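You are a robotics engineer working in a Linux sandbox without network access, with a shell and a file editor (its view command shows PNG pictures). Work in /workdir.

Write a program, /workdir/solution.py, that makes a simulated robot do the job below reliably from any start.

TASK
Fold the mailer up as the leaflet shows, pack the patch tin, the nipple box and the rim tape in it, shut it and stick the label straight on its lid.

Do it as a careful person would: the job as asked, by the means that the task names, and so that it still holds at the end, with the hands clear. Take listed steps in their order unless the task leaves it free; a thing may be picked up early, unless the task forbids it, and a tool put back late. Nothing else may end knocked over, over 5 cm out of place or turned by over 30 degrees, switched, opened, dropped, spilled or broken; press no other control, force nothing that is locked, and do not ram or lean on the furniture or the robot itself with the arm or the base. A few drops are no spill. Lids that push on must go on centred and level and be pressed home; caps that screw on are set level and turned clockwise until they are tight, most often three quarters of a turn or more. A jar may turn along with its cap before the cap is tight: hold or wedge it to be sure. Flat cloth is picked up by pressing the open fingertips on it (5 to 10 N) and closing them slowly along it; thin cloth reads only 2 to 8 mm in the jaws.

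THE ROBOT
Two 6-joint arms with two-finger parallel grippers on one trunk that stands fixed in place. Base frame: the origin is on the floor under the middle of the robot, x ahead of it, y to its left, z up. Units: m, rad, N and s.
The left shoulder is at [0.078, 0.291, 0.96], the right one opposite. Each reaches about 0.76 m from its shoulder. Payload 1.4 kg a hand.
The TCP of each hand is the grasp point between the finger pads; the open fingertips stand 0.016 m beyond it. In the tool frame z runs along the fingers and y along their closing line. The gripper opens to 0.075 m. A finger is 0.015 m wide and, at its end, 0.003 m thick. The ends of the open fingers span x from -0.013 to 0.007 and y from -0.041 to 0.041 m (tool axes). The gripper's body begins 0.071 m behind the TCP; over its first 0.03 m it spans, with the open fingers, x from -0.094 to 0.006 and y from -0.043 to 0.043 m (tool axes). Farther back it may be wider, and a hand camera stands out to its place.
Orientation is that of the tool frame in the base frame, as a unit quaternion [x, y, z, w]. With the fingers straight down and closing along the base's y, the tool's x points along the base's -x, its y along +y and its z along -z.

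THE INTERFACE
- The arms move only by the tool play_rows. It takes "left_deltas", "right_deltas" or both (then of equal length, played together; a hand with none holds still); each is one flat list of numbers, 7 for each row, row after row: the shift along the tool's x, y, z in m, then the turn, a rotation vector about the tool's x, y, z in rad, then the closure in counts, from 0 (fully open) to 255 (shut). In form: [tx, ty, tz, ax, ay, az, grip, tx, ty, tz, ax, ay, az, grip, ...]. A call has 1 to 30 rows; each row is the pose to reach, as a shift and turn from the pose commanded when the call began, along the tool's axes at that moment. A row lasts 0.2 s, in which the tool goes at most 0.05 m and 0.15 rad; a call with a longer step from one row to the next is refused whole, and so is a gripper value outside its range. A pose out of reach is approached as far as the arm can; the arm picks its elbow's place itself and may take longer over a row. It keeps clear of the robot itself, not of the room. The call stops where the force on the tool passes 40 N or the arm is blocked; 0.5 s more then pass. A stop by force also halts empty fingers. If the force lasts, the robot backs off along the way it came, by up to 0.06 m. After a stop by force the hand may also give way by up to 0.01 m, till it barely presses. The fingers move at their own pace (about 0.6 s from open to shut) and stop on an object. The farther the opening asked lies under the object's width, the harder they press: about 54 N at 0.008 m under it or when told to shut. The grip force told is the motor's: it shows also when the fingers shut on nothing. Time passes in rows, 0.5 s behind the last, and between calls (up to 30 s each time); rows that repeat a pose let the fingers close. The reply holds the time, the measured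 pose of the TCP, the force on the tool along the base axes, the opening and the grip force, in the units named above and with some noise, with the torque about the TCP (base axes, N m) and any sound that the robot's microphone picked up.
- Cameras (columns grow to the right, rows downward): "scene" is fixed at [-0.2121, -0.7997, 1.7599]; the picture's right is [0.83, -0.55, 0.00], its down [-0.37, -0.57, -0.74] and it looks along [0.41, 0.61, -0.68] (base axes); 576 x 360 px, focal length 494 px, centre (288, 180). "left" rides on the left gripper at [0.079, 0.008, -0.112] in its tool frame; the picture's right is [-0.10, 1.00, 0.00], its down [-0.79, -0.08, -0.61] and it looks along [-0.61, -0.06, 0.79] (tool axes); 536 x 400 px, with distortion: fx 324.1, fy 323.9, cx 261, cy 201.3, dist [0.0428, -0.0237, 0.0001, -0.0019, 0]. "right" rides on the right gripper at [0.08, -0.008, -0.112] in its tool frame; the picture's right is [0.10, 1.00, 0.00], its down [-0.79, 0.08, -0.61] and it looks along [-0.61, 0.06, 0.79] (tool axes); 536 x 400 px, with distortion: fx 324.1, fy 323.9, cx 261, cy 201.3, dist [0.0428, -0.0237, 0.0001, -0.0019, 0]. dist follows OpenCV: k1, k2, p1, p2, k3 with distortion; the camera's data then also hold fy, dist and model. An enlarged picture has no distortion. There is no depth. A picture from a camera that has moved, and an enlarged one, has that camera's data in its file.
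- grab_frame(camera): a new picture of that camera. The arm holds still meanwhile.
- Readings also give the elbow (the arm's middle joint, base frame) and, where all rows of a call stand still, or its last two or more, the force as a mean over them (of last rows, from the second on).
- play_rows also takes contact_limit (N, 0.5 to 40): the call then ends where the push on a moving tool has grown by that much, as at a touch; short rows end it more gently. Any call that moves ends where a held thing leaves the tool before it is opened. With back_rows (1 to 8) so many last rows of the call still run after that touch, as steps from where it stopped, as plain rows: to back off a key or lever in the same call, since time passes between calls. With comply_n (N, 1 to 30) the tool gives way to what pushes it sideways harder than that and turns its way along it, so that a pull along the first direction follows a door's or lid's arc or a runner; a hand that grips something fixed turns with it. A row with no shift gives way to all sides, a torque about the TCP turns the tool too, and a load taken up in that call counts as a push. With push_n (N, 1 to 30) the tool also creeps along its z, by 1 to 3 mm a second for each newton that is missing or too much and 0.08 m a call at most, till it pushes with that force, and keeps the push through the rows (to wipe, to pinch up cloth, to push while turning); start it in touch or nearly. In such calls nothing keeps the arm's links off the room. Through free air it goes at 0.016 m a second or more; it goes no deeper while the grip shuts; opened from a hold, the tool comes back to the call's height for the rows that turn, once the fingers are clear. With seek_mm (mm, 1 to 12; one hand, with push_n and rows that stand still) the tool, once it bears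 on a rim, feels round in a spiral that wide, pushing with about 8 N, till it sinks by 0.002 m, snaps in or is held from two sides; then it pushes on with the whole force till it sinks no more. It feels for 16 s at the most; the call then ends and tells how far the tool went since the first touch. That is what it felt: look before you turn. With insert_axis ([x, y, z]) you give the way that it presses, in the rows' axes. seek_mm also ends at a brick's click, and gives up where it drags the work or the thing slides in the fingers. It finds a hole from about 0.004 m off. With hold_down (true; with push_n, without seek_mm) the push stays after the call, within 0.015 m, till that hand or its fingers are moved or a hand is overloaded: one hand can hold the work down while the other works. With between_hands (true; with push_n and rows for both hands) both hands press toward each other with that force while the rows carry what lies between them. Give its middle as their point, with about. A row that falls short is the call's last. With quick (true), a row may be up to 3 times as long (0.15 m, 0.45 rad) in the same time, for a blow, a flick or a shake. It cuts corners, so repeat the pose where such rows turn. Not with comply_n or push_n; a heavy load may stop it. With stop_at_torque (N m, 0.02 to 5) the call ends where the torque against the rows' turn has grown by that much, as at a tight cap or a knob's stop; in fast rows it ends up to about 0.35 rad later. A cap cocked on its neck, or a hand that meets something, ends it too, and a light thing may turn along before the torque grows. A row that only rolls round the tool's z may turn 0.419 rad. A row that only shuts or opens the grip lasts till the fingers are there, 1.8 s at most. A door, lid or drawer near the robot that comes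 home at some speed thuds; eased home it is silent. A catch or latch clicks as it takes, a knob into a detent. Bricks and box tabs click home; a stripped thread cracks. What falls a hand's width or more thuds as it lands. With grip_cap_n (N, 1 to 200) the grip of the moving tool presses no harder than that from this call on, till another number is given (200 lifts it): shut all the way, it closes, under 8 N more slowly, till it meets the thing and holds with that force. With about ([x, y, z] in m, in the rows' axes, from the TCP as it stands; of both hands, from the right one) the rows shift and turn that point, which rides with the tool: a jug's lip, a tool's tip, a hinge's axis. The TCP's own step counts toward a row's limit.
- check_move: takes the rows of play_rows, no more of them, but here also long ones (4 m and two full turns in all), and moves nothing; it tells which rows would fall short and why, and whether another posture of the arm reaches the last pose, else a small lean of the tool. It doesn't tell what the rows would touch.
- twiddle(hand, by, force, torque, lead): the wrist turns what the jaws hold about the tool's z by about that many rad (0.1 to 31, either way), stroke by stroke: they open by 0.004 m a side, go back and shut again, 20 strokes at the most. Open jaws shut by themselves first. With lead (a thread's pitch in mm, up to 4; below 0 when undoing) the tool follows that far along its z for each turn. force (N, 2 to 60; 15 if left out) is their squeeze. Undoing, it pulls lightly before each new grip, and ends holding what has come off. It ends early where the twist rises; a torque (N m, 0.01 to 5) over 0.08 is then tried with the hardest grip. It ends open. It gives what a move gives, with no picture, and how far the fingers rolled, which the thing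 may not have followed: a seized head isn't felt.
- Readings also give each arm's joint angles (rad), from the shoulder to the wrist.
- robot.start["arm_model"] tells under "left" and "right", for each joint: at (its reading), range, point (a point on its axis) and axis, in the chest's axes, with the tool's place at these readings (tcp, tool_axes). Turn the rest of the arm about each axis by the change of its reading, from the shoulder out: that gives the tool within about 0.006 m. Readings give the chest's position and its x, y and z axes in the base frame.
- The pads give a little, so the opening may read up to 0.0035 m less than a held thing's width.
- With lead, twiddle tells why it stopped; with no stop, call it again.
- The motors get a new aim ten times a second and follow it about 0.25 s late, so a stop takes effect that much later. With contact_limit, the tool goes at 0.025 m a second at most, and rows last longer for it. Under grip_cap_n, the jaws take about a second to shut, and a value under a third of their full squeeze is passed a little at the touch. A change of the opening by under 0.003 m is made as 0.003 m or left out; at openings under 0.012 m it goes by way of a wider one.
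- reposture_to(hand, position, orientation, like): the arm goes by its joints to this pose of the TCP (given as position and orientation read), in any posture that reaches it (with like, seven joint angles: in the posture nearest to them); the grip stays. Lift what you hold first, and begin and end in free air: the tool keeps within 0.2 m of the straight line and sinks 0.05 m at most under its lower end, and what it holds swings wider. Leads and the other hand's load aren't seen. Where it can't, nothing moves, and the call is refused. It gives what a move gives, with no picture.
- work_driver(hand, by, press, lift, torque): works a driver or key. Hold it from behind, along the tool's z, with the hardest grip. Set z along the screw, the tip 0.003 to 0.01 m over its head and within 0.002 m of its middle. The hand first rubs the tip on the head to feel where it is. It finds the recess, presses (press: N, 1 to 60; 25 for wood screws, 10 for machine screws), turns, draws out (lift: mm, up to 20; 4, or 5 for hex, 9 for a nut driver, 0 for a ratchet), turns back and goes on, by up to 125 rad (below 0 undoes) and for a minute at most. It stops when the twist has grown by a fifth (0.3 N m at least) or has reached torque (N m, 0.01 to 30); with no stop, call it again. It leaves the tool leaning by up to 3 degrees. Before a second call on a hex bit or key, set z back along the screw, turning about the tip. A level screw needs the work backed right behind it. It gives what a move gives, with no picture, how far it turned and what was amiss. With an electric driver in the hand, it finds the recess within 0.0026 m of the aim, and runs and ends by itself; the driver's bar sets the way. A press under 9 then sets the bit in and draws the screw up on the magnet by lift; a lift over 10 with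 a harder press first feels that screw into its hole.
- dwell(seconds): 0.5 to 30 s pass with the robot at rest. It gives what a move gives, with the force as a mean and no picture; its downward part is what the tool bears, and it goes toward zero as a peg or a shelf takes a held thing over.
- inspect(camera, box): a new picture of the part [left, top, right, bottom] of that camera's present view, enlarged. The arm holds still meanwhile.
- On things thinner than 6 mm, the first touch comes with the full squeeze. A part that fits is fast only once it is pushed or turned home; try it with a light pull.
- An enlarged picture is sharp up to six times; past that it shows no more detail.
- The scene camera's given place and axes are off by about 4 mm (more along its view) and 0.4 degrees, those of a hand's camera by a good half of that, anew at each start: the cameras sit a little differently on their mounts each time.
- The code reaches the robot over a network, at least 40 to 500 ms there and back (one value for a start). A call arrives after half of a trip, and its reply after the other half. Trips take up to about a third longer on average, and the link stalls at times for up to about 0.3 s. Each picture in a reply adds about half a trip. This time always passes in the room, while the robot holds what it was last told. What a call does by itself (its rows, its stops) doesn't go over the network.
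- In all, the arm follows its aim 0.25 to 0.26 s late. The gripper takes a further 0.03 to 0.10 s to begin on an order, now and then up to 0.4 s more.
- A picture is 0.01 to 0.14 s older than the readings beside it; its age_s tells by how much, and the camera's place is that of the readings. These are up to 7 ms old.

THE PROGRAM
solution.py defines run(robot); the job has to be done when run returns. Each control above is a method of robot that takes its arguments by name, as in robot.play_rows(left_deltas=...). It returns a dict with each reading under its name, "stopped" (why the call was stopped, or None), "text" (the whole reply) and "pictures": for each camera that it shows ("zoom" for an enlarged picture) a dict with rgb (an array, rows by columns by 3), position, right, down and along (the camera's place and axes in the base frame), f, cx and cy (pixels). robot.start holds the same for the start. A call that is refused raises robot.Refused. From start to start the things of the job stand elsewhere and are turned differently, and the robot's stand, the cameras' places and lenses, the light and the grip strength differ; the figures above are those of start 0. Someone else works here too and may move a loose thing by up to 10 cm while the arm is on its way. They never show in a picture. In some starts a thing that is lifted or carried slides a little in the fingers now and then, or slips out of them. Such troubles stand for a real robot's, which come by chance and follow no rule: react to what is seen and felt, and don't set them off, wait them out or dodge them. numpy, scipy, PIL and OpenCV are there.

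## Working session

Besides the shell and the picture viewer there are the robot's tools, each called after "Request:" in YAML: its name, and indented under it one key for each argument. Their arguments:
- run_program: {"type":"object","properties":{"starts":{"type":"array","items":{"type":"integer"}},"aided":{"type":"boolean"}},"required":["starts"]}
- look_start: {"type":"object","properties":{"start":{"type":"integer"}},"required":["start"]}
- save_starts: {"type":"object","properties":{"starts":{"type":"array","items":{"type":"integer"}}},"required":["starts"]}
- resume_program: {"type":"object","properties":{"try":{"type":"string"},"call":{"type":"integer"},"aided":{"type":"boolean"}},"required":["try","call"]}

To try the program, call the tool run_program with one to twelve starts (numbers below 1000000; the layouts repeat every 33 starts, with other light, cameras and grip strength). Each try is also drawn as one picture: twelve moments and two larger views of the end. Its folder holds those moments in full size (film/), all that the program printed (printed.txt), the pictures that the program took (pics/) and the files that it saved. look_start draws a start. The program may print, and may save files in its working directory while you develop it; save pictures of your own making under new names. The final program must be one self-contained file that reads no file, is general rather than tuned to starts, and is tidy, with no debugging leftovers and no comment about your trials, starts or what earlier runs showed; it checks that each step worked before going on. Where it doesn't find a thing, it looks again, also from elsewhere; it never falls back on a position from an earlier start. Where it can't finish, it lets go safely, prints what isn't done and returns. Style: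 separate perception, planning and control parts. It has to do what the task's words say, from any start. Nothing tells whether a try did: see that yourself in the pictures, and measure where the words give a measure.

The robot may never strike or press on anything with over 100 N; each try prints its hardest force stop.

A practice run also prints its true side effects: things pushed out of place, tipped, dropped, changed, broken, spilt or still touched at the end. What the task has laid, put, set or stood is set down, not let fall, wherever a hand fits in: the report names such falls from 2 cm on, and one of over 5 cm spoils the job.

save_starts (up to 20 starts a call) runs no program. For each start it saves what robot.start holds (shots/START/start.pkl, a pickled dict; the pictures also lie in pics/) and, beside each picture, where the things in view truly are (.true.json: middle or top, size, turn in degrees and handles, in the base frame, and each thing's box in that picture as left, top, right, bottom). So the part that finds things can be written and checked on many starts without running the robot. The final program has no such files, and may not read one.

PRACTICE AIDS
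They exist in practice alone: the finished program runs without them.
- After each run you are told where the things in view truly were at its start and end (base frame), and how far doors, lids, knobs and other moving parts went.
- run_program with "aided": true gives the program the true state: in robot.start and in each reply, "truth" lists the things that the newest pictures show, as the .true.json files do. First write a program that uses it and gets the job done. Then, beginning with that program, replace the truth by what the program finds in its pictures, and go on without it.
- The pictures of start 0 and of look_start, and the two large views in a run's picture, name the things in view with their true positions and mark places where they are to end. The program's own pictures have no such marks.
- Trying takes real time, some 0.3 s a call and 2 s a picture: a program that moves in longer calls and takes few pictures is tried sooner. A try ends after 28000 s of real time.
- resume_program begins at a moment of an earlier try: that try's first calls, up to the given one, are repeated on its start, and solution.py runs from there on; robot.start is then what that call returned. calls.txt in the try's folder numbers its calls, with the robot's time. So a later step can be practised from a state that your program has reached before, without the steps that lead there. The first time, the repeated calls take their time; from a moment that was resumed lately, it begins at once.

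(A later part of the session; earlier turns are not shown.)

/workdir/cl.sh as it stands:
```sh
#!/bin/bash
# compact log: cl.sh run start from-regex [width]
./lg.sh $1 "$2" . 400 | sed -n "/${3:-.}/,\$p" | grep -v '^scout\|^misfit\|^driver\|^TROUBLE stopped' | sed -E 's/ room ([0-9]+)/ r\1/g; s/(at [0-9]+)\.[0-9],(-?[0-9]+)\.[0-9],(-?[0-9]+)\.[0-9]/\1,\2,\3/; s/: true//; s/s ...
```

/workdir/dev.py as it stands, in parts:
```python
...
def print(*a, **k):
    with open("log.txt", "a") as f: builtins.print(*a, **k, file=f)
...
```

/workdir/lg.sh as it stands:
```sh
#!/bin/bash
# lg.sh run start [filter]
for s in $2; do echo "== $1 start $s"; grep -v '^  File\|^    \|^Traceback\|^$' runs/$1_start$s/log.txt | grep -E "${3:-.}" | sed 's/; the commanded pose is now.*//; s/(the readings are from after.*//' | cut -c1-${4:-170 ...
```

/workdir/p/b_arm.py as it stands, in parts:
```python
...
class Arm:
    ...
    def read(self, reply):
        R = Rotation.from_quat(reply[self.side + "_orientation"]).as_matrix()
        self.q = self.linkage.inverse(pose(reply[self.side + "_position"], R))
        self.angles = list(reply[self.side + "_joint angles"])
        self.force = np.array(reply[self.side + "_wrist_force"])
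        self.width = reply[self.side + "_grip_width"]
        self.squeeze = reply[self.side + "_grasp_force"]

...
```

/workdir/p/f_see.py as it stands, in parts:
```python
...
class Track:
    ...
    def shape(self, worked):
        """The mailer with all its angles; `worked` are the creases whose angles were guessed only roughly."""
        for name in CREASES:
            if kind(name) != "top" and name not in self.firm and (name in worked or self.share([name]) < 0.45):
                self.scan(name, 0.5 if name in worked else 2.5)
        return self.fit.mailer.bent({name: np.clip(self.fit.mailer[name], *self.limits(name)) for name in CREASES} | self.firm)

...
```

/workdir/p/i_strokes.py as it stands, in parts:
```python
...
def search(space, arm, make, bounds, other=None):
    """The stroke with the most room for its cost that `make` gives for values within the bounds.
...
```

```bash
cd /workdir && sed -n 330,640p p/i_strokes.py
```

```text
    T = label @ bent_corner(side, roll, tilt) @ grip
    under = place(inv(label) @ T, TIP)[:, 2] - 0.02 * cosd(tilt) * cosd(roll)
    strokes.cost = strokes.cost + (under + 0.004).clip(0)
    strokes.add("in", pose(-0.03 * grip[:, :3, 2] @ label[:3, :3].T) @ T, 0.04, mailer)
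    for opening in (0.04, 0.02, 0.0):
        strokes.add("take", T, opening, mailer)
    for share, rise in ((0.5, 0.001), (1, 0.003), (1, 0.04), (1, 0.08)):
        strokes.add("peel", shift(z=rise) @ label @ bent_corner(side, roll + share * (32 - roll).clip(0), tilt) @ grip, 0.0, mailer)
    for rows, rise in ((2, 0.05), (2, 0.012), (2, 0), (1, 0), (0, 0)):
        corner = bent_corner(side, laid_roll, laid_tilt)
        far = rows * vec(-side * THIRD[0], THIRD[1], 0)
        T = shift(z=rise) @ goal @ pose(far - place(pose(R=corner[:, :3, :3]), far)) @ corner @ grip
        strokes.add("above" if rise else "lay", T, 0.0, mailer)
    strokes.add("open", T, 0.008, mailer)
    strokes.add("out", T @ shift(z=-0.035), 0.008, mailer)
    return strokes


def taps(mailer, label, spots, opening, way, slant, flip):
    """Both fingertips come down on the label on the lid, either side of each of these spots on it."""
    strokes = Strokes(["lid", "flap", "front", "back"] + [(part, side) for part in ("wing", "top", "inner", "outer") for side in SIDES], np.abs(slant) * 0.0002)
    for x, y in spots:
        T = label @ shift(x, y) @ turn(EZ, way) @ turn(EX, 90) @ prod(0, 0, 90, 0, 0, slant, flip)
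        strokes.add("in", shift(z=0.02) @ T, opening, mailer)
        strokes.add("down", T, opening, mailer)
    return strokes


def grips(mailer, wall, shapes, z, slant, flip):
    """The jaws take the front wall or a finished side wall from above and keep it through the shapes."""
    single = wall == "front"
    touched = [wall] if single else [(part, wall[1]) for part in ("outer", "top", "inner", "front ear", "back ear")]
    strokes = Strokes(touched, np.abs(slant) * 0.0001 + ((np.abs(z) < 0.028) if single else (np.abs(z) > 0.04)))
    grip = shift(y=0 if single else PANELS["top", 1].length / 2) @ clasp(0.048, z, slant, flip)
    strokes.add("in", mailer.frame(wall) @ shift(0.04) @ grip, 0.036, mailer)
    strokes.add("over", mailer.frame(wall) @ grip, 0.036, mailer)
    for shape in shapes:
        strokes.add("there", shape.frame(wall) @ grip, 0.01, shape)
    strokes.add("out", shape.frame(wall) @ shift(0.04) @ grip, 0.036, shape)
    return strokes


def presses(shapes, x, y, way, slant, flip, opening=0.07):
    """Both open fingertips come down on card that lies flat, either side of (x, y), and stay on it through the shapes."""
    lying = [name for name in PANELS if all(abs(shape[crease]) < 3 for shape in shapes for crease in lineage(name))]
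    spot = shift(x, y, CARD / 2) @ turn(EZ, way)
    soles = apply(spot, grid((-0.045, -0.033, 0.033, 0.045), (-0.012, 0.012), [0]).T)
    borne = np.any([inside(PANELS[name].shape, apply(inv(PANELS[name].flat), soles)[..., [0, 2]]) for name in lying], 0).all(1)
    local = spot @ turn(EX, 90) @ prod(0, 0, 90, 0, 0, slant, flip)
    strokes = Strokes(["base"], ~borne + 0.03 * np.hypot(x, y) + np.abs(slant) * 0.0002)
    strokes.add("in", shift(z=0.04) @ shapes[0].T @ local, opening, shapes[0])
    for shape in shapes:
        strokes.add("there", shape.T @ local, opening, shape)
    return strokes


def holds(shapes, line, x, y, *rest):
    """Presses that keep the mailer in place; the nearer to the line of a push (a point and a way), the better."""
    strokes = presses(shapes, x, y, *rest)
    if line:
        strokes.cost = strokes.cost + 0.1 * np.abs(np.cross(vec(x, y, 0) - line[0], line[1])[:, 2])
    return strokes


class Slide:
    """Plans how the mailer slides over the table between the things. A place is (x, y, heading)."""

    def __init__(self, mailer, space):
        self.things = cKDTree(space.fixed())
        self.shape = thinned(mailer.bent({}, np.eye(4)).points(), 0.02)
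        self.start, self.height = np.r_[mailer.T[:2, 3], heading(mailer.T)], mailer.T[2, 3]
        self.nearest = space.front + (0.045 if mailer["front"] > 60 else 0.06)

    def poses(self, places):
        return shift(places[..., 0], places[..., 1], self.height) @ turn(EZ, places[..., 2])

    def lack(self, places, points, wanted=0.02):
        """How much clearance points in the mailer's frame lack at each place."""
        return (wanted - self.things.query(apply(self.poses(places), points), distance_upper_bound=wanted)[0].min(-1, initial=1)).clip(0)

    def places(self, wish, hands):
        """Free places that differ well, the nearest to the wish first; `hands` are the points that the hands pass at the wished one."""
        places = wish + grid(np.arange(-3, 8) * 0.015, np.arange(-10, 11) * 0.02, np.arange(-7, 8) * 4).T
        places, hands = places[places[:, 0] > self.nearest], apply(inv(self.poses(wish)), hands[hands[:, 2] < self.height + 0.13])
        cost = (((places - wish) / [0.02, 0.04, 8]) ** 2).sum(1) + (self.lack(places, self.shape) / 0.006) ** 4
        places, chosen = places[np.argsort(cost + (self.lack(places, hands) / 0.004) ** 2)], []
        while len(places) and len(chosen) < 40:
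            chosen.append(places[0])
            places = places[norm((places - places[0]) / [0.018, 0.035, 7]) > 1 + len(chosen) / 40]
        return chosen

    def way(self, goal):
        """Poses from the start to the goal."""
        vias = (self.start + goal) / 2 + grid(np.arange(-3, 4) * 0.02, np.arange(-4, 5) * 0.02, np.arange(-2, 3) * 12).T
        ways = np.concatenate([np.linspace(self.start, vias, 6, False, axis=1), np.linspace(vias, goal, 7, axis=1)], 1)
        length = norm(np.diff(ways, axis=1) * [1, 1, 0.004]).sum(1)
        return self.poses(ways[np.argmin(length + 1000 * (self.lack(ways, self.shape) ** 2).mean(1) + (vias[:, 0] < self.nearest))])


def first(results):
    return next((result for result in results if result), None)


FLIP = (-1, 1)
BACK_EARS, FRONT_EARS = ([(name, -side) for side in SIDES] for name in ("back ear", "front ear"))


class Planner:
    """Finds a stroke for each piece of work on a given mailer; None where there is none."""

    def __init__(self, space, arms):
        self.space, self.arms, self.need = space, arms, 0.004

    def own(self, name):
        """The arm on a side panel's side, or both for a panel in the middle."""
        return self.arms if isinstance(name, str) else [arm for arm in self.arms if arm.sign == -name[1]]

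    def alone(self, makers, bounds, arms=None, other=None):
        found = [search(self.space, arm, make, bounds, other) for make in makers for arm in arms or self.arms]
        return max((stroke for stroke in found if stroke.room > self.need), key=lambda stroke: stroke.worth, default=None)

    def with_hold(self, makers, bounds, arms, pushes=False):
        """A stroke, and in its `hold` a press by the other hand that keeps the mailer in place meanwhile."""
        found = []
        for stroke in filter(None, (self.alone(makers, bounds, [arm]) for arm in arms)):
            tips = place(inv(stroke.shapes[0].T) @ stroke.poses, TIP)
            line = (tips[2], unit((tips[2] - tips[1]) * [1, 1, 0])) if pushes else None
            stroke.hold = self.alone([partial(holds, stroke.shapes[::3], line)], [(-0.19, 0.19), (-0.06, 0.12), (0, 180), (-45, 45), FLIP],
                                     [arm for arm in self.arms if arm is not stroke.arm], stroke.swept())
            found += [stroke] if stroke.hold else []
        return max(found, key=lambda stroke: stroke.worth + stroke.hold.worth, default=None)

    def shove(self, mailer, way):
        return self.alone([partial(presses, [mailer.bent({}, T) for T in way])], [(-0.04, 0.04), (-0.015, 0.015), (0, 180), (-45, 45), FLIP])

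    def pinch(self, mailer, name):
        half = 0.065 if name == "front" else 0.008 if kind(name) == "inner" else 0.012
        return first(self.alone([partial(pinches, mailer, name, lift)], [(-half, half), (-most, most), FLIP], self.own(name))
                     for most, lift in ((10, 55), (10, 45), (13, 45)))

    def front_sweep(self, mailer):
        return self.with_hold([partial(sweeps, course(mailer, {"front": 134}, {"front": 158}), "front", (0.06, 0.052, 0.054))],
                              [(-0.06, 0.06), (-25, 25), (-35, 0), (-180, 180), (0, 0), (-10, 25), (0, 0)], self.arms, True)

    def leads(self, mailer, name, ways):
        """Each way is an angle ahead and the changes there and back."""
        makers = []
        for ahead, there, back in ways:
            shapes = course(mailer.bent({name: mailer[name] + ahead}), *there)
            makers.append(partial(turnings, mailer, name, ahead, shapes, course(shapes[-1], *back)))
        return self.alone(makers, [(0, 1), (-100, 100), FLIP], self.own(name))

    def carry(self, mailer, way, angle=90):
        """Slides the mailer along by its front wall, which it holds at this angle."""
        shapes = [mailer.bent({"front": angle}, T) for T in way]
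        return self.alone([partial(turnings, mailer, "front", 0, shapes, shapes[-1:])], [(0, 1), (-45, 45), FLIP])

    def back_lift(self, mailer, ear):
        """Leads the back wall up by its ear."""
        return first(self.leads(mailer, ear, [(20, [{"back": top, ear: last}], [{"back": 0.5 * top - 3}]) for last in (35, 55)])
                     for top in (100, 90, 80, 70) if 0.5 * top > mailer["back"] + 7)

    def back_fold(self, mailer, ear, tops=(148, 122, 108)):
        """Leads the back wall on, as far past upright as may be; its ear is bent straight so that it passes over the side panel."""
        def ways(top):
            there = [{"back": 95, ear: 5}, {"back": top, ear: 50 - 0.47 * top}]
            return [(ahead, there, [{"back": sprung(top) - 3, ear: 0}]) for ahead in (-min(20, mailer[ear]), 0)]

        return first(self.leads(mailer, ear, ways(top)) for top in tops if sprung(top) > mailer["back"] + 15)

    def back_raise(self, mailer, ear):
        return (mailer["back"] > 28 and self.back_fold(mailer, ear)) or self.back_lift(mailer, ear)

    def front_start(self, mailer):
        """The pinch of the front wall, if the sweep can follow it."""
        return self.front_sweep(mailer.bent({"front": 25})) and self.pinch(mailer, "front")

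    def back_start(self, mailer):
        """The pinch of a back ear by which the back wall can then be raised and folded."""
        return first(self.back_fold(mailer.bent({"back": 42, ear: 29}), ear, [148]) and self.back_lift(mailer.bent({ear: 21}), ear)
                     and self.pinch(mailer, ear) for ear in BACK_EARS)

    def ear_sweep(self, mailer, ear):
        low = min(PANELS[ear].low, PANELS[ear].high, key=lambda z: place(mailer.frame(ear), z * EZ)[2])
        shapes, side = course(mailer, {ear: 65}, {ear: 145, PANELS[ear].parent: 89}), ear[1]
        return self.with_hold([partial(sweeps, shapes, ear, (0.04, 0.036, 0.042), foot=low + np.sign(low) * 0.0035)],
                              [(0, 0), sorted((0, 50 * side)), (-45, 30), (-180, 180), sorted((-45 * side, 20 * side)), (-50, 30), (-90, 90)],
                              self.own(ear))

    def side_stroke(self, mailer, side, whole, wall, shapes):
        makers = [partial(rolls, shapes[0], side, whole, low) for low in (44, 52)]
        return self.paired(partial(self.alone, makers, [(-0.03, 0.03), (-40, 40), FLIP], self.own(("outer", side))),
                           partial(self.wall_hold, mailer, wall, -side, shapes))

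    def side_lift(self, mailer, side):
        """Under an upright wall's ear a lying side panel would stick, so the other hand holds the front wall leaning out."""
        start = mailer.bent({"front": 82})
        return self.side_stroke(mailer, side, False, "front", [start, tipped(start, side), mailer.bent({"front": 93, **rolled(side, 90, 76)})])

    def side_roll(self, mailer, side):
        """A side wall's top only comes down over the ears if front and back wall are upright, so the other hand
        holds the finished side wall or else the wall that leans out more."""
        wall = ("outer", -side) if mailer["inner", -side] > 80 else "front" if mailer["front"] < mailer["back"] else "back"
        start = mailer.bent({wall: 91} | ({("back ear", -side): 94} if wall == "back" else {}))
        return self.side_stroke(mailer, side, True, wall, [start, start, start.bent(rolled(side, 90, 180))])

    def wall_hold(self, mailer, wall, side, shapes, other=None):
        """A hold on a wall by the hand at this side; it takes the back wall by its ear."""
        ear = "back ear", side
        make, bounds = ((partial(turnings, mailer, ear, 0, shapes, shapes[-1:]), [(0, 1), (-130, 130), FLIP]) if wall == "back" else
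                        (partial(grips, mailer, wall, shapes), [(-0.07, 0.07), (-45, 45), FLIP]))
        return self.alone([make], bounds, self.own(ear), other)

    @staticmethod
    def paired(work, hold):
        """A stroke and its hold, each found with the other in mind."""
        found = []
        for holding in (hold(), None):
            stroke = work(holding and holding.swept("there"))
            if stroke:
                stroke.hold = hold(stroke.swept())
                found += [stroke] if stroke.hold else []
        return max(found, key=lambda stroke: stroke.worth + stroke.hold.worth, default=None)

    def braced(self, mailer, work, arm):
        """The stroke that `work` finds for an arm, while the other hand holds the finished box by a wall."""
        helper, = (other for other in self.arms if other is not arm)
        walls = [partial(grips, mailer, wall, [mailer.bent({wall: 90})]) for wall in ("front", ("outer", -helper.sign))]
        return self.paired(partial(work, [arm]), partial(self.alone, walls, [(-0.07, 0.07), (-50, 50), FLIP], [helper]))

    def wing_fold(self, mailer, wing):
        shapes = course(mailer, {wing: 96})
        make = partial(turnings, mailer, wing, 0, shapes, course(shapes[-1], {wing: 52}))
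        return self.braced(mailer, partial(self.alone, [make], [(0, 1), (-100, 100), FLIP]), *self.own(wing))

    def crimp(self, mailer, wing):
        work = partial(self.alone, [partial(crimps, mailer, wing)], [(-0.015, 0.015), (-60, 60), FLIP])
        return self.braced(mailer, work, *self.own(wing))

    def flap_fold(self, mailer):
        """The lid is leaned back meanwhile, so that the wrist can follow."""
        shapes = course(mailer, {"flap": 106, "lid": -20})
        make = partial(turnings, mailer, "flap", 0, shapes, course(shapes[-1], {"flap": 58, "lid": 0}))
        return first(self.braced(mailer, partial(self.alone, [make], [(0, 1), (-75, 75), FLIP]), arm) for arm in self.arms)

    def tuck(self, mailer):
        """A lid that has stayed half shut gives the rear finger no hold, so then the other hand backs the mailer."""
        work = partial(self.alone, [partial(tucks, mailer)], [(-0.03, 0.03), (-35, 35), FLIP])
        hold = partial(self.alone, [partial(backstops, mailer)], [(-0.025, 0.025), (-65, 65), (10, 50), (-180, 180)])
        if mailer["lid"] < 25:
            return work()
        return first(self.paired(partial(work, [arm]), partial(hold, [helper])) for arm, helper in itertools.permutations(self.arms))

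    def last_tuck(self, mailer, label):
        """The tuck, if the label can be put on after it."""
        stroke = self.tuck(mailer)
        return stroke and self.labelling(mailer.bent(SHUT), label) and stroke

    def without(self, *names):
        """A planner that does not mind these things."""
        space = Space(self.space.table)
        space.things = {name: points for name, points in self.space.things.items() if name not in names}
        planner = Planner(space, self.arms)
        planner.need = self.need
        return planner

    def move_spare(self, mailer, spare, goal, spins):
        bounds = [(0, 360), (0, 0) if spare.round else (-0.008, 0.008), (0, 55), (-12, 12), (-13, 13)]
        arms = [arm for arm in self.arms if arm.sign * spare.T[1, 3] > -0.15]
        return self.without(spare.name).alone([partial(carries, mailer, spare, goal, spins)], bounds, arms)

    def pack(self, mailer, spare):
        """The lid gives way easily, so the hand may graze it."""
        return self.move_spare(mailer.bent({"lid": mailer["lid"] - 7}), spare, mailer.T @ spare.slot, (spare.spin, spare.spin + 180))

    def turn_spare(self, mailer, spare, later):
        """Sets a spare down on a free spot from which it can be packed once the mailer is at the later place."""
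        foot = min((arm.linkage.foot for arm in self.arms), key=lambda foot: norm(foot - spare.T[:3, 3]))
        things = cKDTree(np.vstack([self.without(spare.name).space.fixed(), mailer.points(), later.points()])[:, :2])
        spots = grid(np.arange(0.27, 0.5, 0.015), np.arange(-0.48, 0.49, 0.015), [spare.T[2, 3]]).T
        spots = thinned(spots[things.query(spots[:, :2])[0] > 0.05], 0.06)
        for spot in spots[np.argsort(np.abs(norm((spots - foot)[:, :2]) - 0.34) + 0.3 * norm(spots - spare.T[:3, 3]))[:6]]:
            for angle in (0, 35, -35, 70, -70):
                moved_spare = copy.copy(spare)
                moved_spare.T = pose(spot, axes(EZ, spot - foot)) @ turn(EZ, angle + 90 - spare.spin)
                stroke = self.pack(later, moved_spare) and first(
                    self.move_spare(mailer, spare, moved_spare.T @ turn(EZ, spin), (spin % 180, spin % 180 + 180)) for spin in (90, 270, 0, 180))
                if stroke:
                    return stroke
        raise NoRoom(f"the hands cannot get at the {spare.name}")

    def labelling(self, mailer, label):
        """Taking and laying the label; its hold is the other hand's press on the laid label's far side."""
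        bounds = [(0, 90), (0.011, 0.02), (0.006, 0.016), FLIP, (0, 50), (0, 40), (0, 55), (0, 40)]
        close = self.without()
        close.space.things["feeder"] = feeder_points(label)
        for side in (-1, 1):
            stroke = close.alone([partial(labellings, mailer, label, side)], bounds)
            if stroke:
                make = partial(taps, mailer, label_place(mailer), [(-side * THIRD[0], 0)], 0.012)
                helper = [arm for arm in self.arms if arm is not stroke.arm]
                stroke.side, stroke.hold = side, self.alone([make], [(50, 130), (-50, 50), FLIP], helper, stroke.swept("open", "out"))
                if stroke.hold:
                    stroke.grip = bent_corner(side, 0, 0) @ label_grip(side, *stroke.values[:4])
                    return stroke
        return None

    def rubbing(self, mailer, label):
        """Taps all over the laid label, from its middle row outward."""
        spots = grid(np.array([0, 1, -1]) * THIRD[1], np.array(SIDES) * THIRD[0] / 2).T[:, ::-1]
        return self.alone([partial(taps, mailer, label, spots, 0.03)], [(0, 0), (-50, 50), FLIP])
```

```bash
cd /workdir && for d in runs/09[356]_start*; do echo -n "$(basename $d): "; sed -n '/== roll_sides/,/== pack/p' $d/log.txt | grep -E '^roll|click|stopped:' | sed -E 's/^roll (left|right) (i[LR]) \[[^]]*\] room ([0-9]+) \| (left|right) ([a-zA-Z]+) \[([^,]*),.*/\2:\5(\6)/; s/.*click.*/K/; s/.*stopped.*/STOP/' | tr '\n' ' '; echo; done | cut -c1-200
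```

```text
093_start12: iR:front(0.062) iR:beL(0.762) iR:beL(0.769) STOP STOP iR:beL(0.78) STOP STOP iR:beL(0.788) STOP iR:beL(0.786) STOP K K 
093_start13: iR:front(0.062) iR:beL(0.767) STOP STOP iR:front(0.041) K iL:oR(-0.016) STOP K 
093_start15: iR:front(0.062) iR:beL(0.755) STOP STOP iR:front(0.039) K STOP iL:oR(-0.017) STOP iL:oR(0.007) iL:oR(0.009) iL:oR(0.009) 
093_start16: iR:front(0.063) iR:beL(0.785) STOP K iL:oR(0.001) STOP K 
093_start17: iR:front(0.063) iR:beL(0.772) STOP STOP K iL:oR(-0.008) STOP K 
093_start18: iR:front(0.059) iR:beL(0.764) K iL:oR(0.006) STOP iL:oR(0.006) STOP iL:oR(0.006) K 
093_start19: iR:front(0.063) iR:beL(0.785) STOP STOP K iL:oR(0.014) 
093_start2: iR:front(0.061) iR:beL(0.777) STOP STOP K iL:oR(0.008) STOP 
093_start20: iR:front(0.062) iR:beL(0.786) K iL:oR(0.013) K 
093_start22: iR:front(0.06) iR:beL(0.782) STOP K 
093_start5: iR:front(0.062) iR:beL(0.772) K iL:oR(0.014) STOP STOP iL:oR(0.013) K 
093_start9: iR:front(0.062) iR:beL(0.779) K iL:oR(0.006) STOP K 
095_start23: iR:beL(0.781) STOP STOP STOP K iL:oR(-0.005) K 
095_start24: iR:beL(0.74) STOP iR:front(0.062) STOP STOP STOP iR:front(0.062) STOP iR:beL(0.757) STOP iR:front(0.062) STOP iR:beL(0.733) STOP K K 
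095_start25: 
095_start26: iR:beL(0.738) K iL:oR(0.018) STOP K 
095_start27: iR:beL(0.731) STOP K iL:oR(0.035) STOP STOP K 
095_start28: iR:beL(0.763) STOP STOP STOP iR:front(0.063) STOP STOP iR:beL(0.771) STOP iR:beL(0.76) STOP iR:beL(0.774) STOP iR:beL(0.781) STOP K K 
095_start29: iR:beL(0.744) K iL:oR(0.007) K 
095_start30: iR:beL(0.778) STOP STOP K iL:oR(-0.014) STOP K 
095_start31: iR:beL(0.784) STOP STOP K iL:oR(0.012) STOP K 
095_start35: iR:beL(0.788) STOP K iL:oR(0.006) STOP K 
095_start48: iR:beL(0.771) STOP STOP K iL:oR(-0.022) STOP K 
095_start55: iR:beL(0.727) K iL:oR(0.018) STOP K 
096_start34: iR:beL(0.741) STOP iR:beL(0.733) STOP iR:beL(0.75) STOP iR:beL(0.739) STOP iR:beL(0.769) STOP iR:beL(0.774) STOP K K 
096_start36: iR:beL(0.786) STOP K iL:oR(0.009) STOP K 
096_start37: iR:beL(0.779) STOP STOP STOP STOP STOP STOP iR:front(0.063) STOP K iL:oR(-0.002) STOP STOP STOP K 
096_start39: iR:beL(0.776) STOP STOP K iL:oR(0.017) STOP K 
096_start40: iR:beL(0.763) STOP K iL:oR(0.016) STOP K 
096_start56: iR:beL(0.725) STOP STOP STOP STOP STOP iR:front(0.064) STOP STOP iR:beL(0.771) K iL:oR(0.008) K 
096_start57: iR:beL(0.75) STOP STOP STOP STOP K iL:oR(0.003) STOP K 
096_start58: iR:beL(0.779) STOP STOP K iL:oR(0.02) STOP K 
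096_start61: iR:beL(0.792) STOP STOP STOP STOP STOP K iL:oR(0.008) STOP STOP K 
096_start63: iR:beL(0.767) STOP STOP K iL:oR(0.009) STOP K 
096_start68: iR:beL(0.726) STOP K iL:oR(0.005) STOP STOP K 
096_start81: iR:beL(0.761) STOP iR:beL(0.77) STOP iR:beL(0.77) STOP iR:beL(0.785) STOP iR:beL(0.791) STOP iR:beL(0.782) STOP STOP K K 
```

```bash
cd /workdir && awk '$1>=392 && $1<=412' runs/096_start81/trace.txt | cut -c1-200; echo; ./cl.sh 096 36 '== roll_sides' 200 | head -32
```

```text
395 [0.383, -0.122, 0.731] -90.0 0 beL=80 oL=46 tL=21 feL=88 iL=5 back=75 front=92 iR=5
396 [0.383, -0.122, 0.731] -90.0 0 beL=80 oL=46 tL=21 feL=88 iL=5 back=75 front=92 iR=5
397 [0.384, -0.123, 0.731] -90.0 0 beL=83 oL=46 tL=21 feL=88 iL=5 back=75 front=92 iR=5
398 [0.387, -0.124, 0.732] -87.0 0 beL=92 oL=46 feL=88 tL=21 iL=5 back=89 front=92 iR=5
399 [0.387, -0.124, 0.732] -87.0 0 beL=91 oL=46 feL=88 tL=21 iR=5 iL=5 back=89 tR=17
400 [0.388, -0.124, 0.732] -86.0 0 beL=91 oL=46 feL=88 tL=21 iR=5 iL=5 back=90 tR=17
401 [0.388, -0.124, 0.732] -86.0 0 beL=91 iR=5 oL=46 feL=88 tR=17 tL=21 iL=5 back=90 oR=43
402 [0.388, -0.124, 0.732] -86.0 0 beL=91 oL=46 iR=5 tR=18 feL=88 tL=21 iL=5 oR=53 back=90
403 [0.388, -0.124, 0.732] -86.0 0 beL=91 tR=18 oL=46 feL=88 tL=21 iR=5 oR=69 feR=89 iL=5
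404 [0.387, -0.124, 0.732] -87.0 0 beL=91 tR=18 oL=46 oR=84 feL=88 tL=21 feR=89 iR=5 iL=5
405 [0.386, -0.118, 0.731] -88.0 0 beL=94 tR=35 iR=12 oL=46 oR=90 feR=90 feL=88 tL=21 beR=90
406 [0.385, -0.116, 0.731] -89.0 0 tR=51 beL=94 oR=90 iR=14 feR=90 oL=46 feL=88 tL=21 beR=90
407 [0.385, -0.116, 0.731] -89.0 0 tR=51 beL=94 oR=90 iR=14 feR=90 oL=46 feL=88 tL=21 beR=90
408 [0.385, -0.116, 0.731] -89.0 0 tR=68 beL=94 oR=90 iR=18 feR=90 oL=46 feL=88 beR=90 tL=21
409 [0.387, -0.113, 0.731] -88.0 0 tR=72 beL=95 iR=19 oR=90 feR=90 oL=46 feL=88 beR=90 tL=21
410 [0.394, -0.102, 0.732] -87.0 0 tR=72 beL=96 iR=20 oR=90 feR=90 oL=46 feL=88 tL=21 beR=90
412 [0.39, -0.105, 0.732] -88.0 0 beL=97 oL=46 iR=9 feL=88 tL=21 tR=46 iL=5 back=91 feR=89

== roll_sides
roll right iR [0.018,21,0.465] r9 | left beL [0.786,33,-0.413] r10 
 [466] before feR=90 beR=90 oR=90 tR=99 iR=53 feL=83 beL=94 oL=45 tL=26 at 357,-8,2 
 [471] row 25 (right hand): the held thing left the tool
 [471] TEXT heard: click,click
 [474] closed o 89.8 t 82.4 b 180.4 r tip [ 88.2 -22.8 16.4] aim-at [ 2.8 -1.6 -4.1] F [ 0.1 -1.1 11.8] w 9.1 sq 24
 [478] above o 89.7 t 82.6 b 179.4 r tip [ 85.4 -22.4 90.6] aim-at [ 0.3 -0.6 -0.7] F [-0.2 -1.1 -0.3] w 0.0 sq 11
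 [480] pressed o 90.2 t 86.7 b 179.4 r tip [ 86.8 -25.3 74.2] aim-at [ 9.8 -13.9 -9.2] F [ 0.1 -0.8 20.5] w 0.0 sq 11
 [486] let go feR=90 tR=87 iR=93 feL=83 beL=87 oL=44 tL=26 at 361,-14,4 
[494] t=908 s35: at 356,-11,4 front=89 back=92 feR=89 beR=84 oR=90 tR=85 iR=85 feL=88 beL=92 oL=47 tL=12 iL=12 0.67 WRONG tL=26
roll left iL [-0.017,-23,-0.989] r9 | right oR [0.009,45,0.894] r11 
 [518] before feR=90 beR=90 oR=90 tR=87 iR=93 feL=90 beL=90 oL=90 tL=99 iL=52 at 362,-13,3 
 [522] row 6 (left hand): the held thing left the tool
 [524] TEXT heard: click,click
 [525] closed o 90.3 t 83.4 b 180.3 l tip [-86.8 -22.7 14.8] aim-at [ 1.9 1.6 -2.4] F [-3.3 -3.2 7.5] w 8.8 sq 24
 [529] above o 89.7 t 83.5 b 179.4 l tip [-83.9 -23.1 89.7] aim-at [-0.4 0.4 0.4] F [ 2.7 3.2 -0.9] w 15.0 sq 0
 [531] pressed o 90.1 t 94.3 b 180.3 l tip [-84.9 -24.9 73.9] aim-at [-12.6 -10.2 -8.7] F [-0.3 -0.6 19.8] w 0.0 sq 38
 [537] let go feR=90 beR=90 oR=90 tR=87 iR=93 feL=90 tL=93 iL=86 at 361,-10,4 
[544] t=977 s38: at 356,-8,4 front=91 back=91 feL=89 beL=92 oL=90 tL=89 iL=88 0.62 
== pack
locate rim tape [ 613.2 -195.9] 0 0.91
transfer right None [294,0.0,41,2,-10] r12 
 [553] in back=91 beR=90 oR=90 tR=87 iR=93 at 361,-10,4 
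still rim tape [(array([2.4,0.8]),0.85),(array([-3.5,-1.5]),0.03)]
 [561] picked r tip [208.7 241.4 10.8] aim-at [ 0.7 -0.1 1.3] F [-0.3 2.1 1.6] w 51.4 sq 13
 [569] set r tip [25.2 24.8 13.5] aim-at [0.1 3.3 1.9] F [-0.2 -0.1 0.7] w 51.4 sq 13
 [570] set front=89 back=91 feR=90 beR=90 oR=90 tR=87 iR=93 beL=90 oL=90 iL=86 at 361,-10,4 
[578] t=1028 s42: at 356,-8,5 0.63 
locate rim tape [377.9 -33.1] 0 0.73
locate nipple box [ 577.5 -263. ] 151 0.52
transfer right None [342,0.003,16,-1,-3] r8 
 [588] in beR=90 feL=90 beL=90 oL=90 tL=93 iL=86 at 361,-10,4 
```

```bash
cd /workdir && cat p/e_rig.py
```

```text
# ---------------------------------------------------------------- control

ROW = 0.2


class Rig:
    """Moves both arms along paths of true hand poses."""

    def __init__(self, robot):
        self.robot = robot
        self.left, self.right = self.arms = [Arm(side, robot.start) for side in ("left", "right")]
        self.clicks = 0

    def other(self, arm):
        return self.right if arm is self.left else self.left

    def take(self, reply):
        """Takes a reply's readings and sounds in."""
        for arm in self.arms:
            arm.read(reply)
        self.clicks += sum(line.count("click") for line in reply["text"].splitlines() if line.startswith("heard:"))
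        return reply

    @staticmethod
    def paced(arm, stations, speed, spin):
        """Rows of motor angles from the first station through the others, at an even pace."""
        q = np.vstack(stations)
        q = np.vstack([np.linspace(a, b, 1 + int(np.abs(b - a).max() / 0.04), endpoint=False) for a, b in zip(q, q[1:])] + [q[-1]])
        T = arm.linkage.forward(q)[0]
        distance, angle = gap(T[:-1], T[1:])
        cost = np.maximum.reduce([distance / speed, angle / spin, np.abs(np.diff(q, axis=0)).max(1) / 0.9, 0 * angle + 1e-6])
        clock = np.r_[0, np.cumsum(cost)]
        ticks = np.linspace(0, clock[-1], 1 + int(np.ceil(clock[-1] / ROW)))[1:]
        return np.stack([np.interp(ticks, clock, joint) for joint in q.T], 1)

    def play(self, arm, track, openings=None, **options):
        """Plays rows of motor angles. That card slips out of the jaws only matters where they are meant to be shut on it,
        and that a row falls short only where it is far from the end. A stop also ends the other hand's press."""
        track = np.asarray(track)
        openings = np.clip(np.broadcast_to(arm.opening if openings is None else openings, len(track)), 0, OPEN)
        while len(track):
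            q, opening = track[:30], openings[:30]
            steps = untwist(inv(arm.linkage.forward(arm.aim_q)[0]) @ arm.linkage.forward(q)[0])
            reply = self.take(self.robot.play_rows(**{arm.side + "_deltas": np.c_[steps, 255 * (1 - opening / OPEN)].ravel().tolist()}, **options))
            stopped, short = reply["stopped"], re.search(r"row (\d+):[^)]*short by", reply["text"])
            done = np.abs(q - arm.q).max(1).argmin() + 1 if stopped else int(short[1]) if short else len(q)
            arm.aim_q, arm.opening = arm.q if stopped or short else q[-1], float(opening[done - 1])
            arm.trail += list(q[:done]) if arm.trail else []
            if short and gap(arm.aim, arm.true(track[-1]))[0] > 0.015:
                raise Trouble(f"the {arm.side} hand falls short")
            if stopped:
                touched, slid = "as was asked" in stopped, "left the tool" in stopped and arm.opening > 0 and arm.load is None
                other = self.other(arm)
                press, other.aim_q = other.aim_q, other.q
                if not (touched or slid):
                    raise Trouble(stopped.split(";")[0])
                self.play(other, self.paced(other, [other.aim_q, press], 0.06, 0.5))
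            if short or (stopped and touched):
                return
            track, openings = track[done:], openings[done:]

    def realign(self, arm):
        """Rows count from the robot's own aim, which a stop leaves somewhere near; in free air this sets it exactly again."""
        T = arm.linkage.forward(arm.aim_q)[0]
        distance, angle = gap(arm.at, arm.aim)
        if distance > 0.0025 or angle > 0.015:
            with contextlib.suppress(self.robot.Refused):
                self.take(self.robot.reposture_to(hand=arm.side, position=T[:3, 3].tolist(), like=arm.angles,
                                                  orientation=Rotation.from_matrix(T[:3, :3]).as_quat().tolist()))

    def rows(self, arm, stations, speed=0.08, spin=0.6):
        """Rows that take the hand along straight lines through the poses."""
        T = np.concatenate([arm.aim[None], np.reshape(stations, (-1, 4, 4))])
        distance, angle = gap(T[:-1], T[1:])
        counts = 1 + np.maximum(distance / 0.015, angle / 0.08).astype(int)
        q = arm.solve(np.concatenate([blend(a, b, np.arange(1, n + 1) / n) for a, b, n in zip(T, T[1:], counts)]))
        if arm.linkage.room(q[-1]) < -0.1 or arm.linkage.room(q).min() < -0.15:
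            raise Trouble(f"the {arm.side} hand cannot reach {np.round(T[-1, :3, 3], 3)}")
        return self.paced(arm, [arm.aim_q, q], speed, spin)

    def move(self, arm, *stations, speed=0.08, spin=0.6, opening=None, **options):
        rows = self.rows(arm, np.concatenate([np.reshape(T, (-1, 4, 4)) for T in stations]), speed, spin)
        self.play(arm, rows, opening, **options)

    def trim(self, arm, T, within=0.001):
        """Makes up for what the soft joints leave between the hand and the pose; gives that allowance."""
        for _ in range(3):
            miss = arm.solve(T) - arm.q
            if norm(place(arm.at, TIP) - place(T, TIP)) < within and gap(arm.at, T)[1] < 0.02:
                break
            self.play(arm, [arm.aim_q + 0.8 * miss])
        return arm.aim @ inv(T)

    def bear(self, arm, stations, limit):
        """Goes through the poses in small steps, until the hand pushes with this force."""
        for q in self.rows(arm, stations, 0.0075):
            if norm(arm.force) < limit:
                self.play(arm, [q])

    def swing(self, arm, legs, opening=None):
        """Goes by the joints along a route's legs, fast only on the middle one; the fingers move on that one too."""
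        rows, openings, arm.trail = [arm.aim_q], [], [arm.aim_q]
        for leg, speed, width in zip(legs, (0.06, 0.2, 0.05), (None, opening, opening)):
            if np.abs(np.array(leg) - rows[-1]).max() > 1e-6 or leg is legs[1]:
                rows += list(self.paced(arm, [rows[-1], *leg], speed, 0.68))
                openings += [arm.opening if width is None else width] * (len(rows) - 1 - len(openings))
        self.play(arm, rows[1:], openings)
        if arm.load is None:
            arm.trail = []

    def retreat(self, arm, length=0.07):
        """Goes back by so much: the way it came if the hand is on a route or carries something, or else along its fingers."""
        if not arm.trail:
            return self.move(arm, arm.at, arm.at @ shift(z=-length), speed=0.05)
        way, arm.trail = np.array(arm.trail[::-1]), []
        far = np.flatnonzero(gap(arm.true(way), arm.at)[0] > length)
        self.play(arm, self.paced(arm, [arm.aim_q, way[:far[0] + 1 if len(far) else None]], 0.06, 0.5))

    def grip(self, arm, opening, **options):
        self.play(arm, [arm.aim_q], opening, **options)

    def wait(self, seconds):
        self.take(self.robot.dwell(seconds=seconds))
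```

```bash
cd /workdir && awk '$1>=404 && $1<=412' runs/096_start81/trace.txt | tr ' ' '\n' | grep -E 'front|back' | tr '\n' ' '; echo; for s in 81 34 36 57 58 61 63 68 39 40 56 37; do echo -n "$s: "; sed -n '/== raise_sides/,/== roll_sides/p' runs/096_start$s/log.txt | grep 'let go' | tail -1 | cut -c1-120; done; python3 - <<'E'
import cv2,numpy as np,glob
a=cv2.imread('runs/096_start81/s31_STOP.png'); b=cv2.imread(sorted(glob.glob('runs/096_start34/s*_STOP.png'))[0])
print(a.shape,b.shape)
cv2.imwrite('v/a.png',np.hstack([cv2.resize(x,(800,int(800*x.shape[0]/x.shape[1]))) for x in (a,b)]))
E
```

```text
back=91 
81:   [383] let go: true front=92 back=75 feR=88 beR=81 oR=43 tR=17 iR=5 oL=46 tL=21 iL=5 at 383.5,-122.0,0.2 
34:   [598] let go: true front=92 back=73 feR=88 beR=81 oR=43 tR=18 iR=3 oL=46 tL=20 iL=5 at 379.1,0.6,1.2 
36:   [436] let go: true front=88 back=76 feR=84 beR=82 oR=43 tR=25 iR=4 oL=45 tL=26 at 358.8,-13.3,1.6 
57:   [435] let go: true front=91 back=73 feR=87 beR=78 oR=44 tR=17 iR=2 oL=45 tL=27 at 379.3,-15.9,-0.8 
58:   [391] let go: true front=92 back=74 feR=88 beR=80 oR=43 tR=31 oL=45 tL=25 iL=4 at 382.2,-17.7,1.3 
61:   [460] let go: true front=90 back=75 feR=86 beR=79 oR=43 tR=17 iR=3 oL=46 tL=26 at 379.7,-22.7,-0.2 
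63:   [374] let go: true front=90 back=74 feR=86 beR=82 oR=44 tR=25 iR=3 oL=46 tL=26 iL=4 at 362.6,20.7,1.0 
68:   [402] let go: true front=91 feR=87 beR=83 oR=45 tR=32 feL=87 oL=46 tL=28 at 360.1,40.2,3.7 
39:   [378] let go: true front=89 back=77 feR=85 beR=82 oR=45 oL=46 tL=31 at 340.4,-24.2,3.0 
40:   [350] let go: true front=90 back=77 feR=86 beR=82 oR=43 tR=27 iR=2 oL=45 tL=32 at 351.5,16.1,2.2 
56:   [414] let go: true front=90 back=75 feR=86 beR=80 oR=43 tR=32 oL=45 tL=18 iL=7 at 369.7,-10.7,0.8 
37:   [407] let go: true front=92 feR=88 beR=80 oR=43 tR=18 iR=4 oL=46 tL=20 iL=4 at 371.9,-19.4,0.4 
(360, 576, 3) (360, 576, 3)
```

View /workdir/v/a.png

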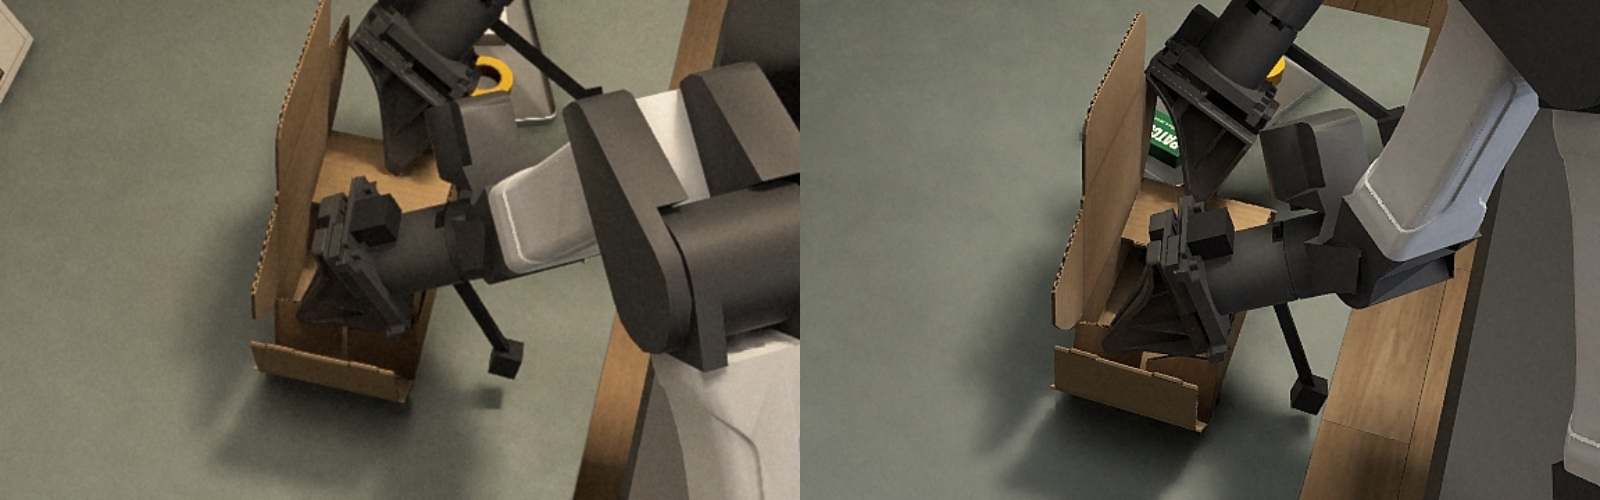

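```bash
cd /workdir && cat > t_fr.py <<'E'
import glob,re,sys
for d in sorted(glob.glob('runs/09[356]_start*')):
    t=open(d+'/log.txt').read()
    if '== roll_sides' not in t: continue
    def calls(sec):
        s=t[t.index('== '+sec):]; return int(re.search(r'\[(\d+)\]',s)[1])
    tr={}
    for l in open(d+'/trace.txt'):
        m=re.search(r' front=(-?\d+)',l)
        if m: tr[int(l.split()[0])]=int(m[1])
    a,b,c=calls('turn_ears_in'),calls('raise_sides'),calls('roll_sides')
    def at(n):
        k=[k for k in tr if k<=n]; return tr[max(k)] if k else None
    pre=t[:t.index('== roll_sides')]
    est=re.findall(r's\d+: at [^ ]* front=(\d+)',pre)[-1]
    last=int(re.findall(r'^\[(\d+)\]',pre,re.M)[-1])
    s=t[t.index('== roll_sides'):]; s=s[:s.index('== pack')] if '== pack' in s else s
    ev=[]
    for l in s.split('\n'):
        if l.startswith('roll'): ev.append(re.search(r'\| \w+ (\w+)',l)[1]+':')
        elif 'click' in l and 'TEXT' in l: ev.append('K')
        elif 'passed its limit' in l and 'stopped:' in l: ev.append('F')
        elif ' closed ' in l: ev.append('t'+re.search(r' t (\d+)',l)[1])
    b0=int(re.findall(r'^\[(\d+)\]',t[:t.index('== raise_sides')],re.M)[-1]); a0=int(re.findall(r'^\[(\d+)\]',t[:t.index('== turn_ears_in')],re.M)[-1])
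    print(d[5:].replace('_start',' '),'max',max(tr.values()),'ears',at(a0),'sides',at(b0),'roll',at(last+6),'est',est,' '.join(ev)[:110])
E
python3 t_fr.py; sed -n 1,75p p/c_model.py
```

```text
# ---------------------------------------------------------------- model of the mailer
# Its frame: x to its right, y to its back, z up, from the middle of the base panel.
# A panel's frame: x from its crease outward, y out of its inner face, z along the crease.

CARD = 3 * MM
SIDES = (1, -1)


class Panel:
    def __init__(self, parent, crease, outward, outline):
        self.parent = parent
        out = vec(*outward, 0)
        self.flat = pose(vec(*crease, 0) * MM, np.stack([out, EZ, np.cross(out, EZ)], 1))
        shape = apply(inv(self.flat), vec(*np.array(outline).T, 0) * MM)[:, [0, 2]]
        self.shape = shape if cv2.contourArea(shape.astype(np.float32) * 1000, True) > 0 else shape[::-1]
        self.length, self.low, self.high = shape[:, 0].max(), shape[:, 1].min(), shape[:, 1].max()
        face = grid(np.arange(shape[:, 0].min() + 0.008, self.length, 0.012), np.arange(self.low + 0.008, self.high, 0.012)).T
        self.points = self.lift(np.vstack([rim_points(self.shape, 0.008)[0], face[inside(self.shape, face)]]))

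    @staticmethod
    def lift(points, height=0.0):
        return vec(points[..., 0], height, points[..., 1])


def cut_blank():
    """The die line in mm. Panels at the sides are named with their side: 1 right, -1 left."""
    def whole(half):
        return half + [(-x, y) for x, y in half[::-1] if x]

    panels = {
        "base": Panel(None, (0, 0), (1, 0), whole([(88.2, -56.5), (88.2, 56.5)])),
        "front": Panel("base", (0, -56.5), (0, -1),
                       whole([(84.8, -56.5), (84.8, -129.2), (11, -129.2), (9.3, -123.4), (5.3, -119.5), (0, -118.2)])),
        "back": Panel("base", (0, 56.5), (0, 1), whole([(84.8, 56.5), (84.8, 129.2)])),
        "lid": Panel("back", (0, 129.2), (0, 1), whole([(76.6, 129.2), (76.6, 237.5)])),
        "flap": Panel("lid", (0, 237.5), (0, 1),
                      whole([(71.9, 237.5), (71.9, 283), (70.5, 291), (65.4, 299), (58, 303.8), (50, 305.3)]))}
    ear = [(84.8, 60), (132, 60), (136, 64), (136, 111), (111, 125.2), (84.8, 127)]
    wing = [(76.6, 131.8), (87, 133.3), (94.2, 135.8), (107.5, 143), (117.5, 151.6), (129.2, 164.2), (139.5, 178.3),
            (139.5, 209.5), (76.6, 231.5)]
    strips = {"outer": [(88.2, 56.4), (93, 57.7), (161.3, 57.7)], "top": [(161.3, 53.5), (168, 53.3)],
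              "inner": [(168, 53.3), (237, 50.5), (237, 41), (239.5, 38.5), (239.5, 21), (237, 18.5)]}
    for side in SIDES:
        for wall, end in (("front", -1), ("back", 1)):
            panels[wall + " ear", side] = Panel(wall, (84.8 * side, 88 * end), (side, 0), np.array(ear) * [side, end])
        panels["wing", side] = Panel("lid", (76.6 * side, 194), (side, 0), np.array(wing) * [side, 1])
        parent = "base"
        for name, half in strips.items():
            outline = np.array(half + [(x, -y) for x, y in half[::-1]]) * [side, 1]
            panels[name, side] = Panel(parent, (half[0][0] * side, 0), (side, 0), outline)
            parent = name, side
    return panels


PANELS = cut_blank()
CREASES = list(PANELS)[1:]
SLOT = np.array([(78.6, 18.5), (78.6, 41), (83.4, 41), (83.4, 18.5)]) * MM
LINKS = {name: inv(PANELS[PANELS[name].parent].flat) @ PANELS[name].flat for name in CREASES}


class Mailer:
    """The mailer's pose and fold angles."""

    def __init__(self, T, angles=None):
        self.T = T
        self.angles = angles or dict.fromkeys(CREASES, 0.0)

    def __getitem__(self, name):
        return self.angles[name]

    def bent(self, changes, T=None):
        return Mailer(self.T if T is None else T, {**self.angles, **changes})

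    def frames(self):Traceback (most recent call last):
  File "/workdir/t_fr.py", line 11, in <module>
    a,b,c=calls('turn_ears_in'),calls('raise_sides'),calls('roll_sides')
                                ~~~~~^^^^^^^^^^^^^^^
  File "/workdir/t_fr.py", line 6, in calls
    s=t[t.index('== '+sec):]; return int(re.search(r'\[(\d+)\]',s)[1])
        ~~~~~~~^^^^^^^^^^^
ValueError: substring not found
```

```bash
cd /workdir && sed -i "s/if '== roll_sides' not in t: continue/if '== roll_sides' not in t or '== raise_sides' not in t: continue/" t_fr.py && python3 t_fr.py
```

```text
095 23 max 154 ears 89 sides 87 roll 90 est 91 beL: t69 t69 K oR: t71 K
095 24 max 147 ears 87 sides 84 roll 87 est 85 beL: t68 t69 t69 front: F front: t58 beL: t57 front: t58 beL: t58
095 26 max 156 ears 89 sides 89 roll 90 est 90 beL: t81 K oR: t73 K
095 27 max 155 ears 88 sides 88 roll 90 est 88 beL: t70 K oR: K t81
095 28 max 155 ears 90 sides 89 roll 82 est 81 beL: t67 front: t60 beL: t59 beL: t58 beL: t58 beL: t57
095 29 max 154 ears 89 sides 87 roll 90 est 93 beL: t83 K oR: t80 K
095 30 max 152 ears 89 sides 86 roll 90 est 92 beL: t70 K oR: t68 K
095 31 max 156 ears 89 sides 89 roll 91 est 93 beL: t69 t69 t71 K oR: t71 K
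095 35 max 149 ears 88 sides 85 roll 89 est 87 beL: t68 t70 K oR: t71 K
095 48 max 154 ears 89 sides 86 roll 90 est 91 beL: K t81 oR: t72 K
095 55 max 157 ears 89 sides 90 roll 90 est 92 beL: t68 t75 K oR: t72 K
096 34 max 156 ears 91 sides 87 roll 92 est 94 beL: F beL: F beL: F beL: F beL: F beL: F
096 36 max 148 ears 88 sides 86 roll 88 est 90 beL: K t82 oR: K t83
096 37 max 154 ears 89 sides 87 roll 92 est 95 beL: front: t72 K oR: K t80
096 39 max 149 ears 86 sides 85 roll 89 est 87 beL: t75 K oR: K t80
096 40 max 151 ears 88 sides 86 roll 90 est 90 beL: K t81 oR: K t83
096 56 max 158 ears 89 sides 88 roll 90 est 91 beL: t70 t70 t70 front: t70 t70 t70 beL: t71 K oR: t74 K
096 57 max 154 ears 90 sides 87 roll 91 est 95 beL: K t81 oR: K t82
096 58 max 152 ears 89 sides 86 roll 92 est 94 beL: t70 t76 K oR: K t80
096 61 max 150 ears 89 sides 86 roll 90 est 91 beL: t71 K oR: t74 K
096 63 max 151 ears 89 sides 86 roll 90 est 91 beL: K t82 oR: K t80
096 68 max 152 ears 88 sides 86 roll 91 est 92 beL: K t82 oR: t69 t70 t78 K
096 81 max 155 ears 90 sides 87 roll 92 est 96 beL: F beL: F beL: F beL: F beL: F beL: F
```

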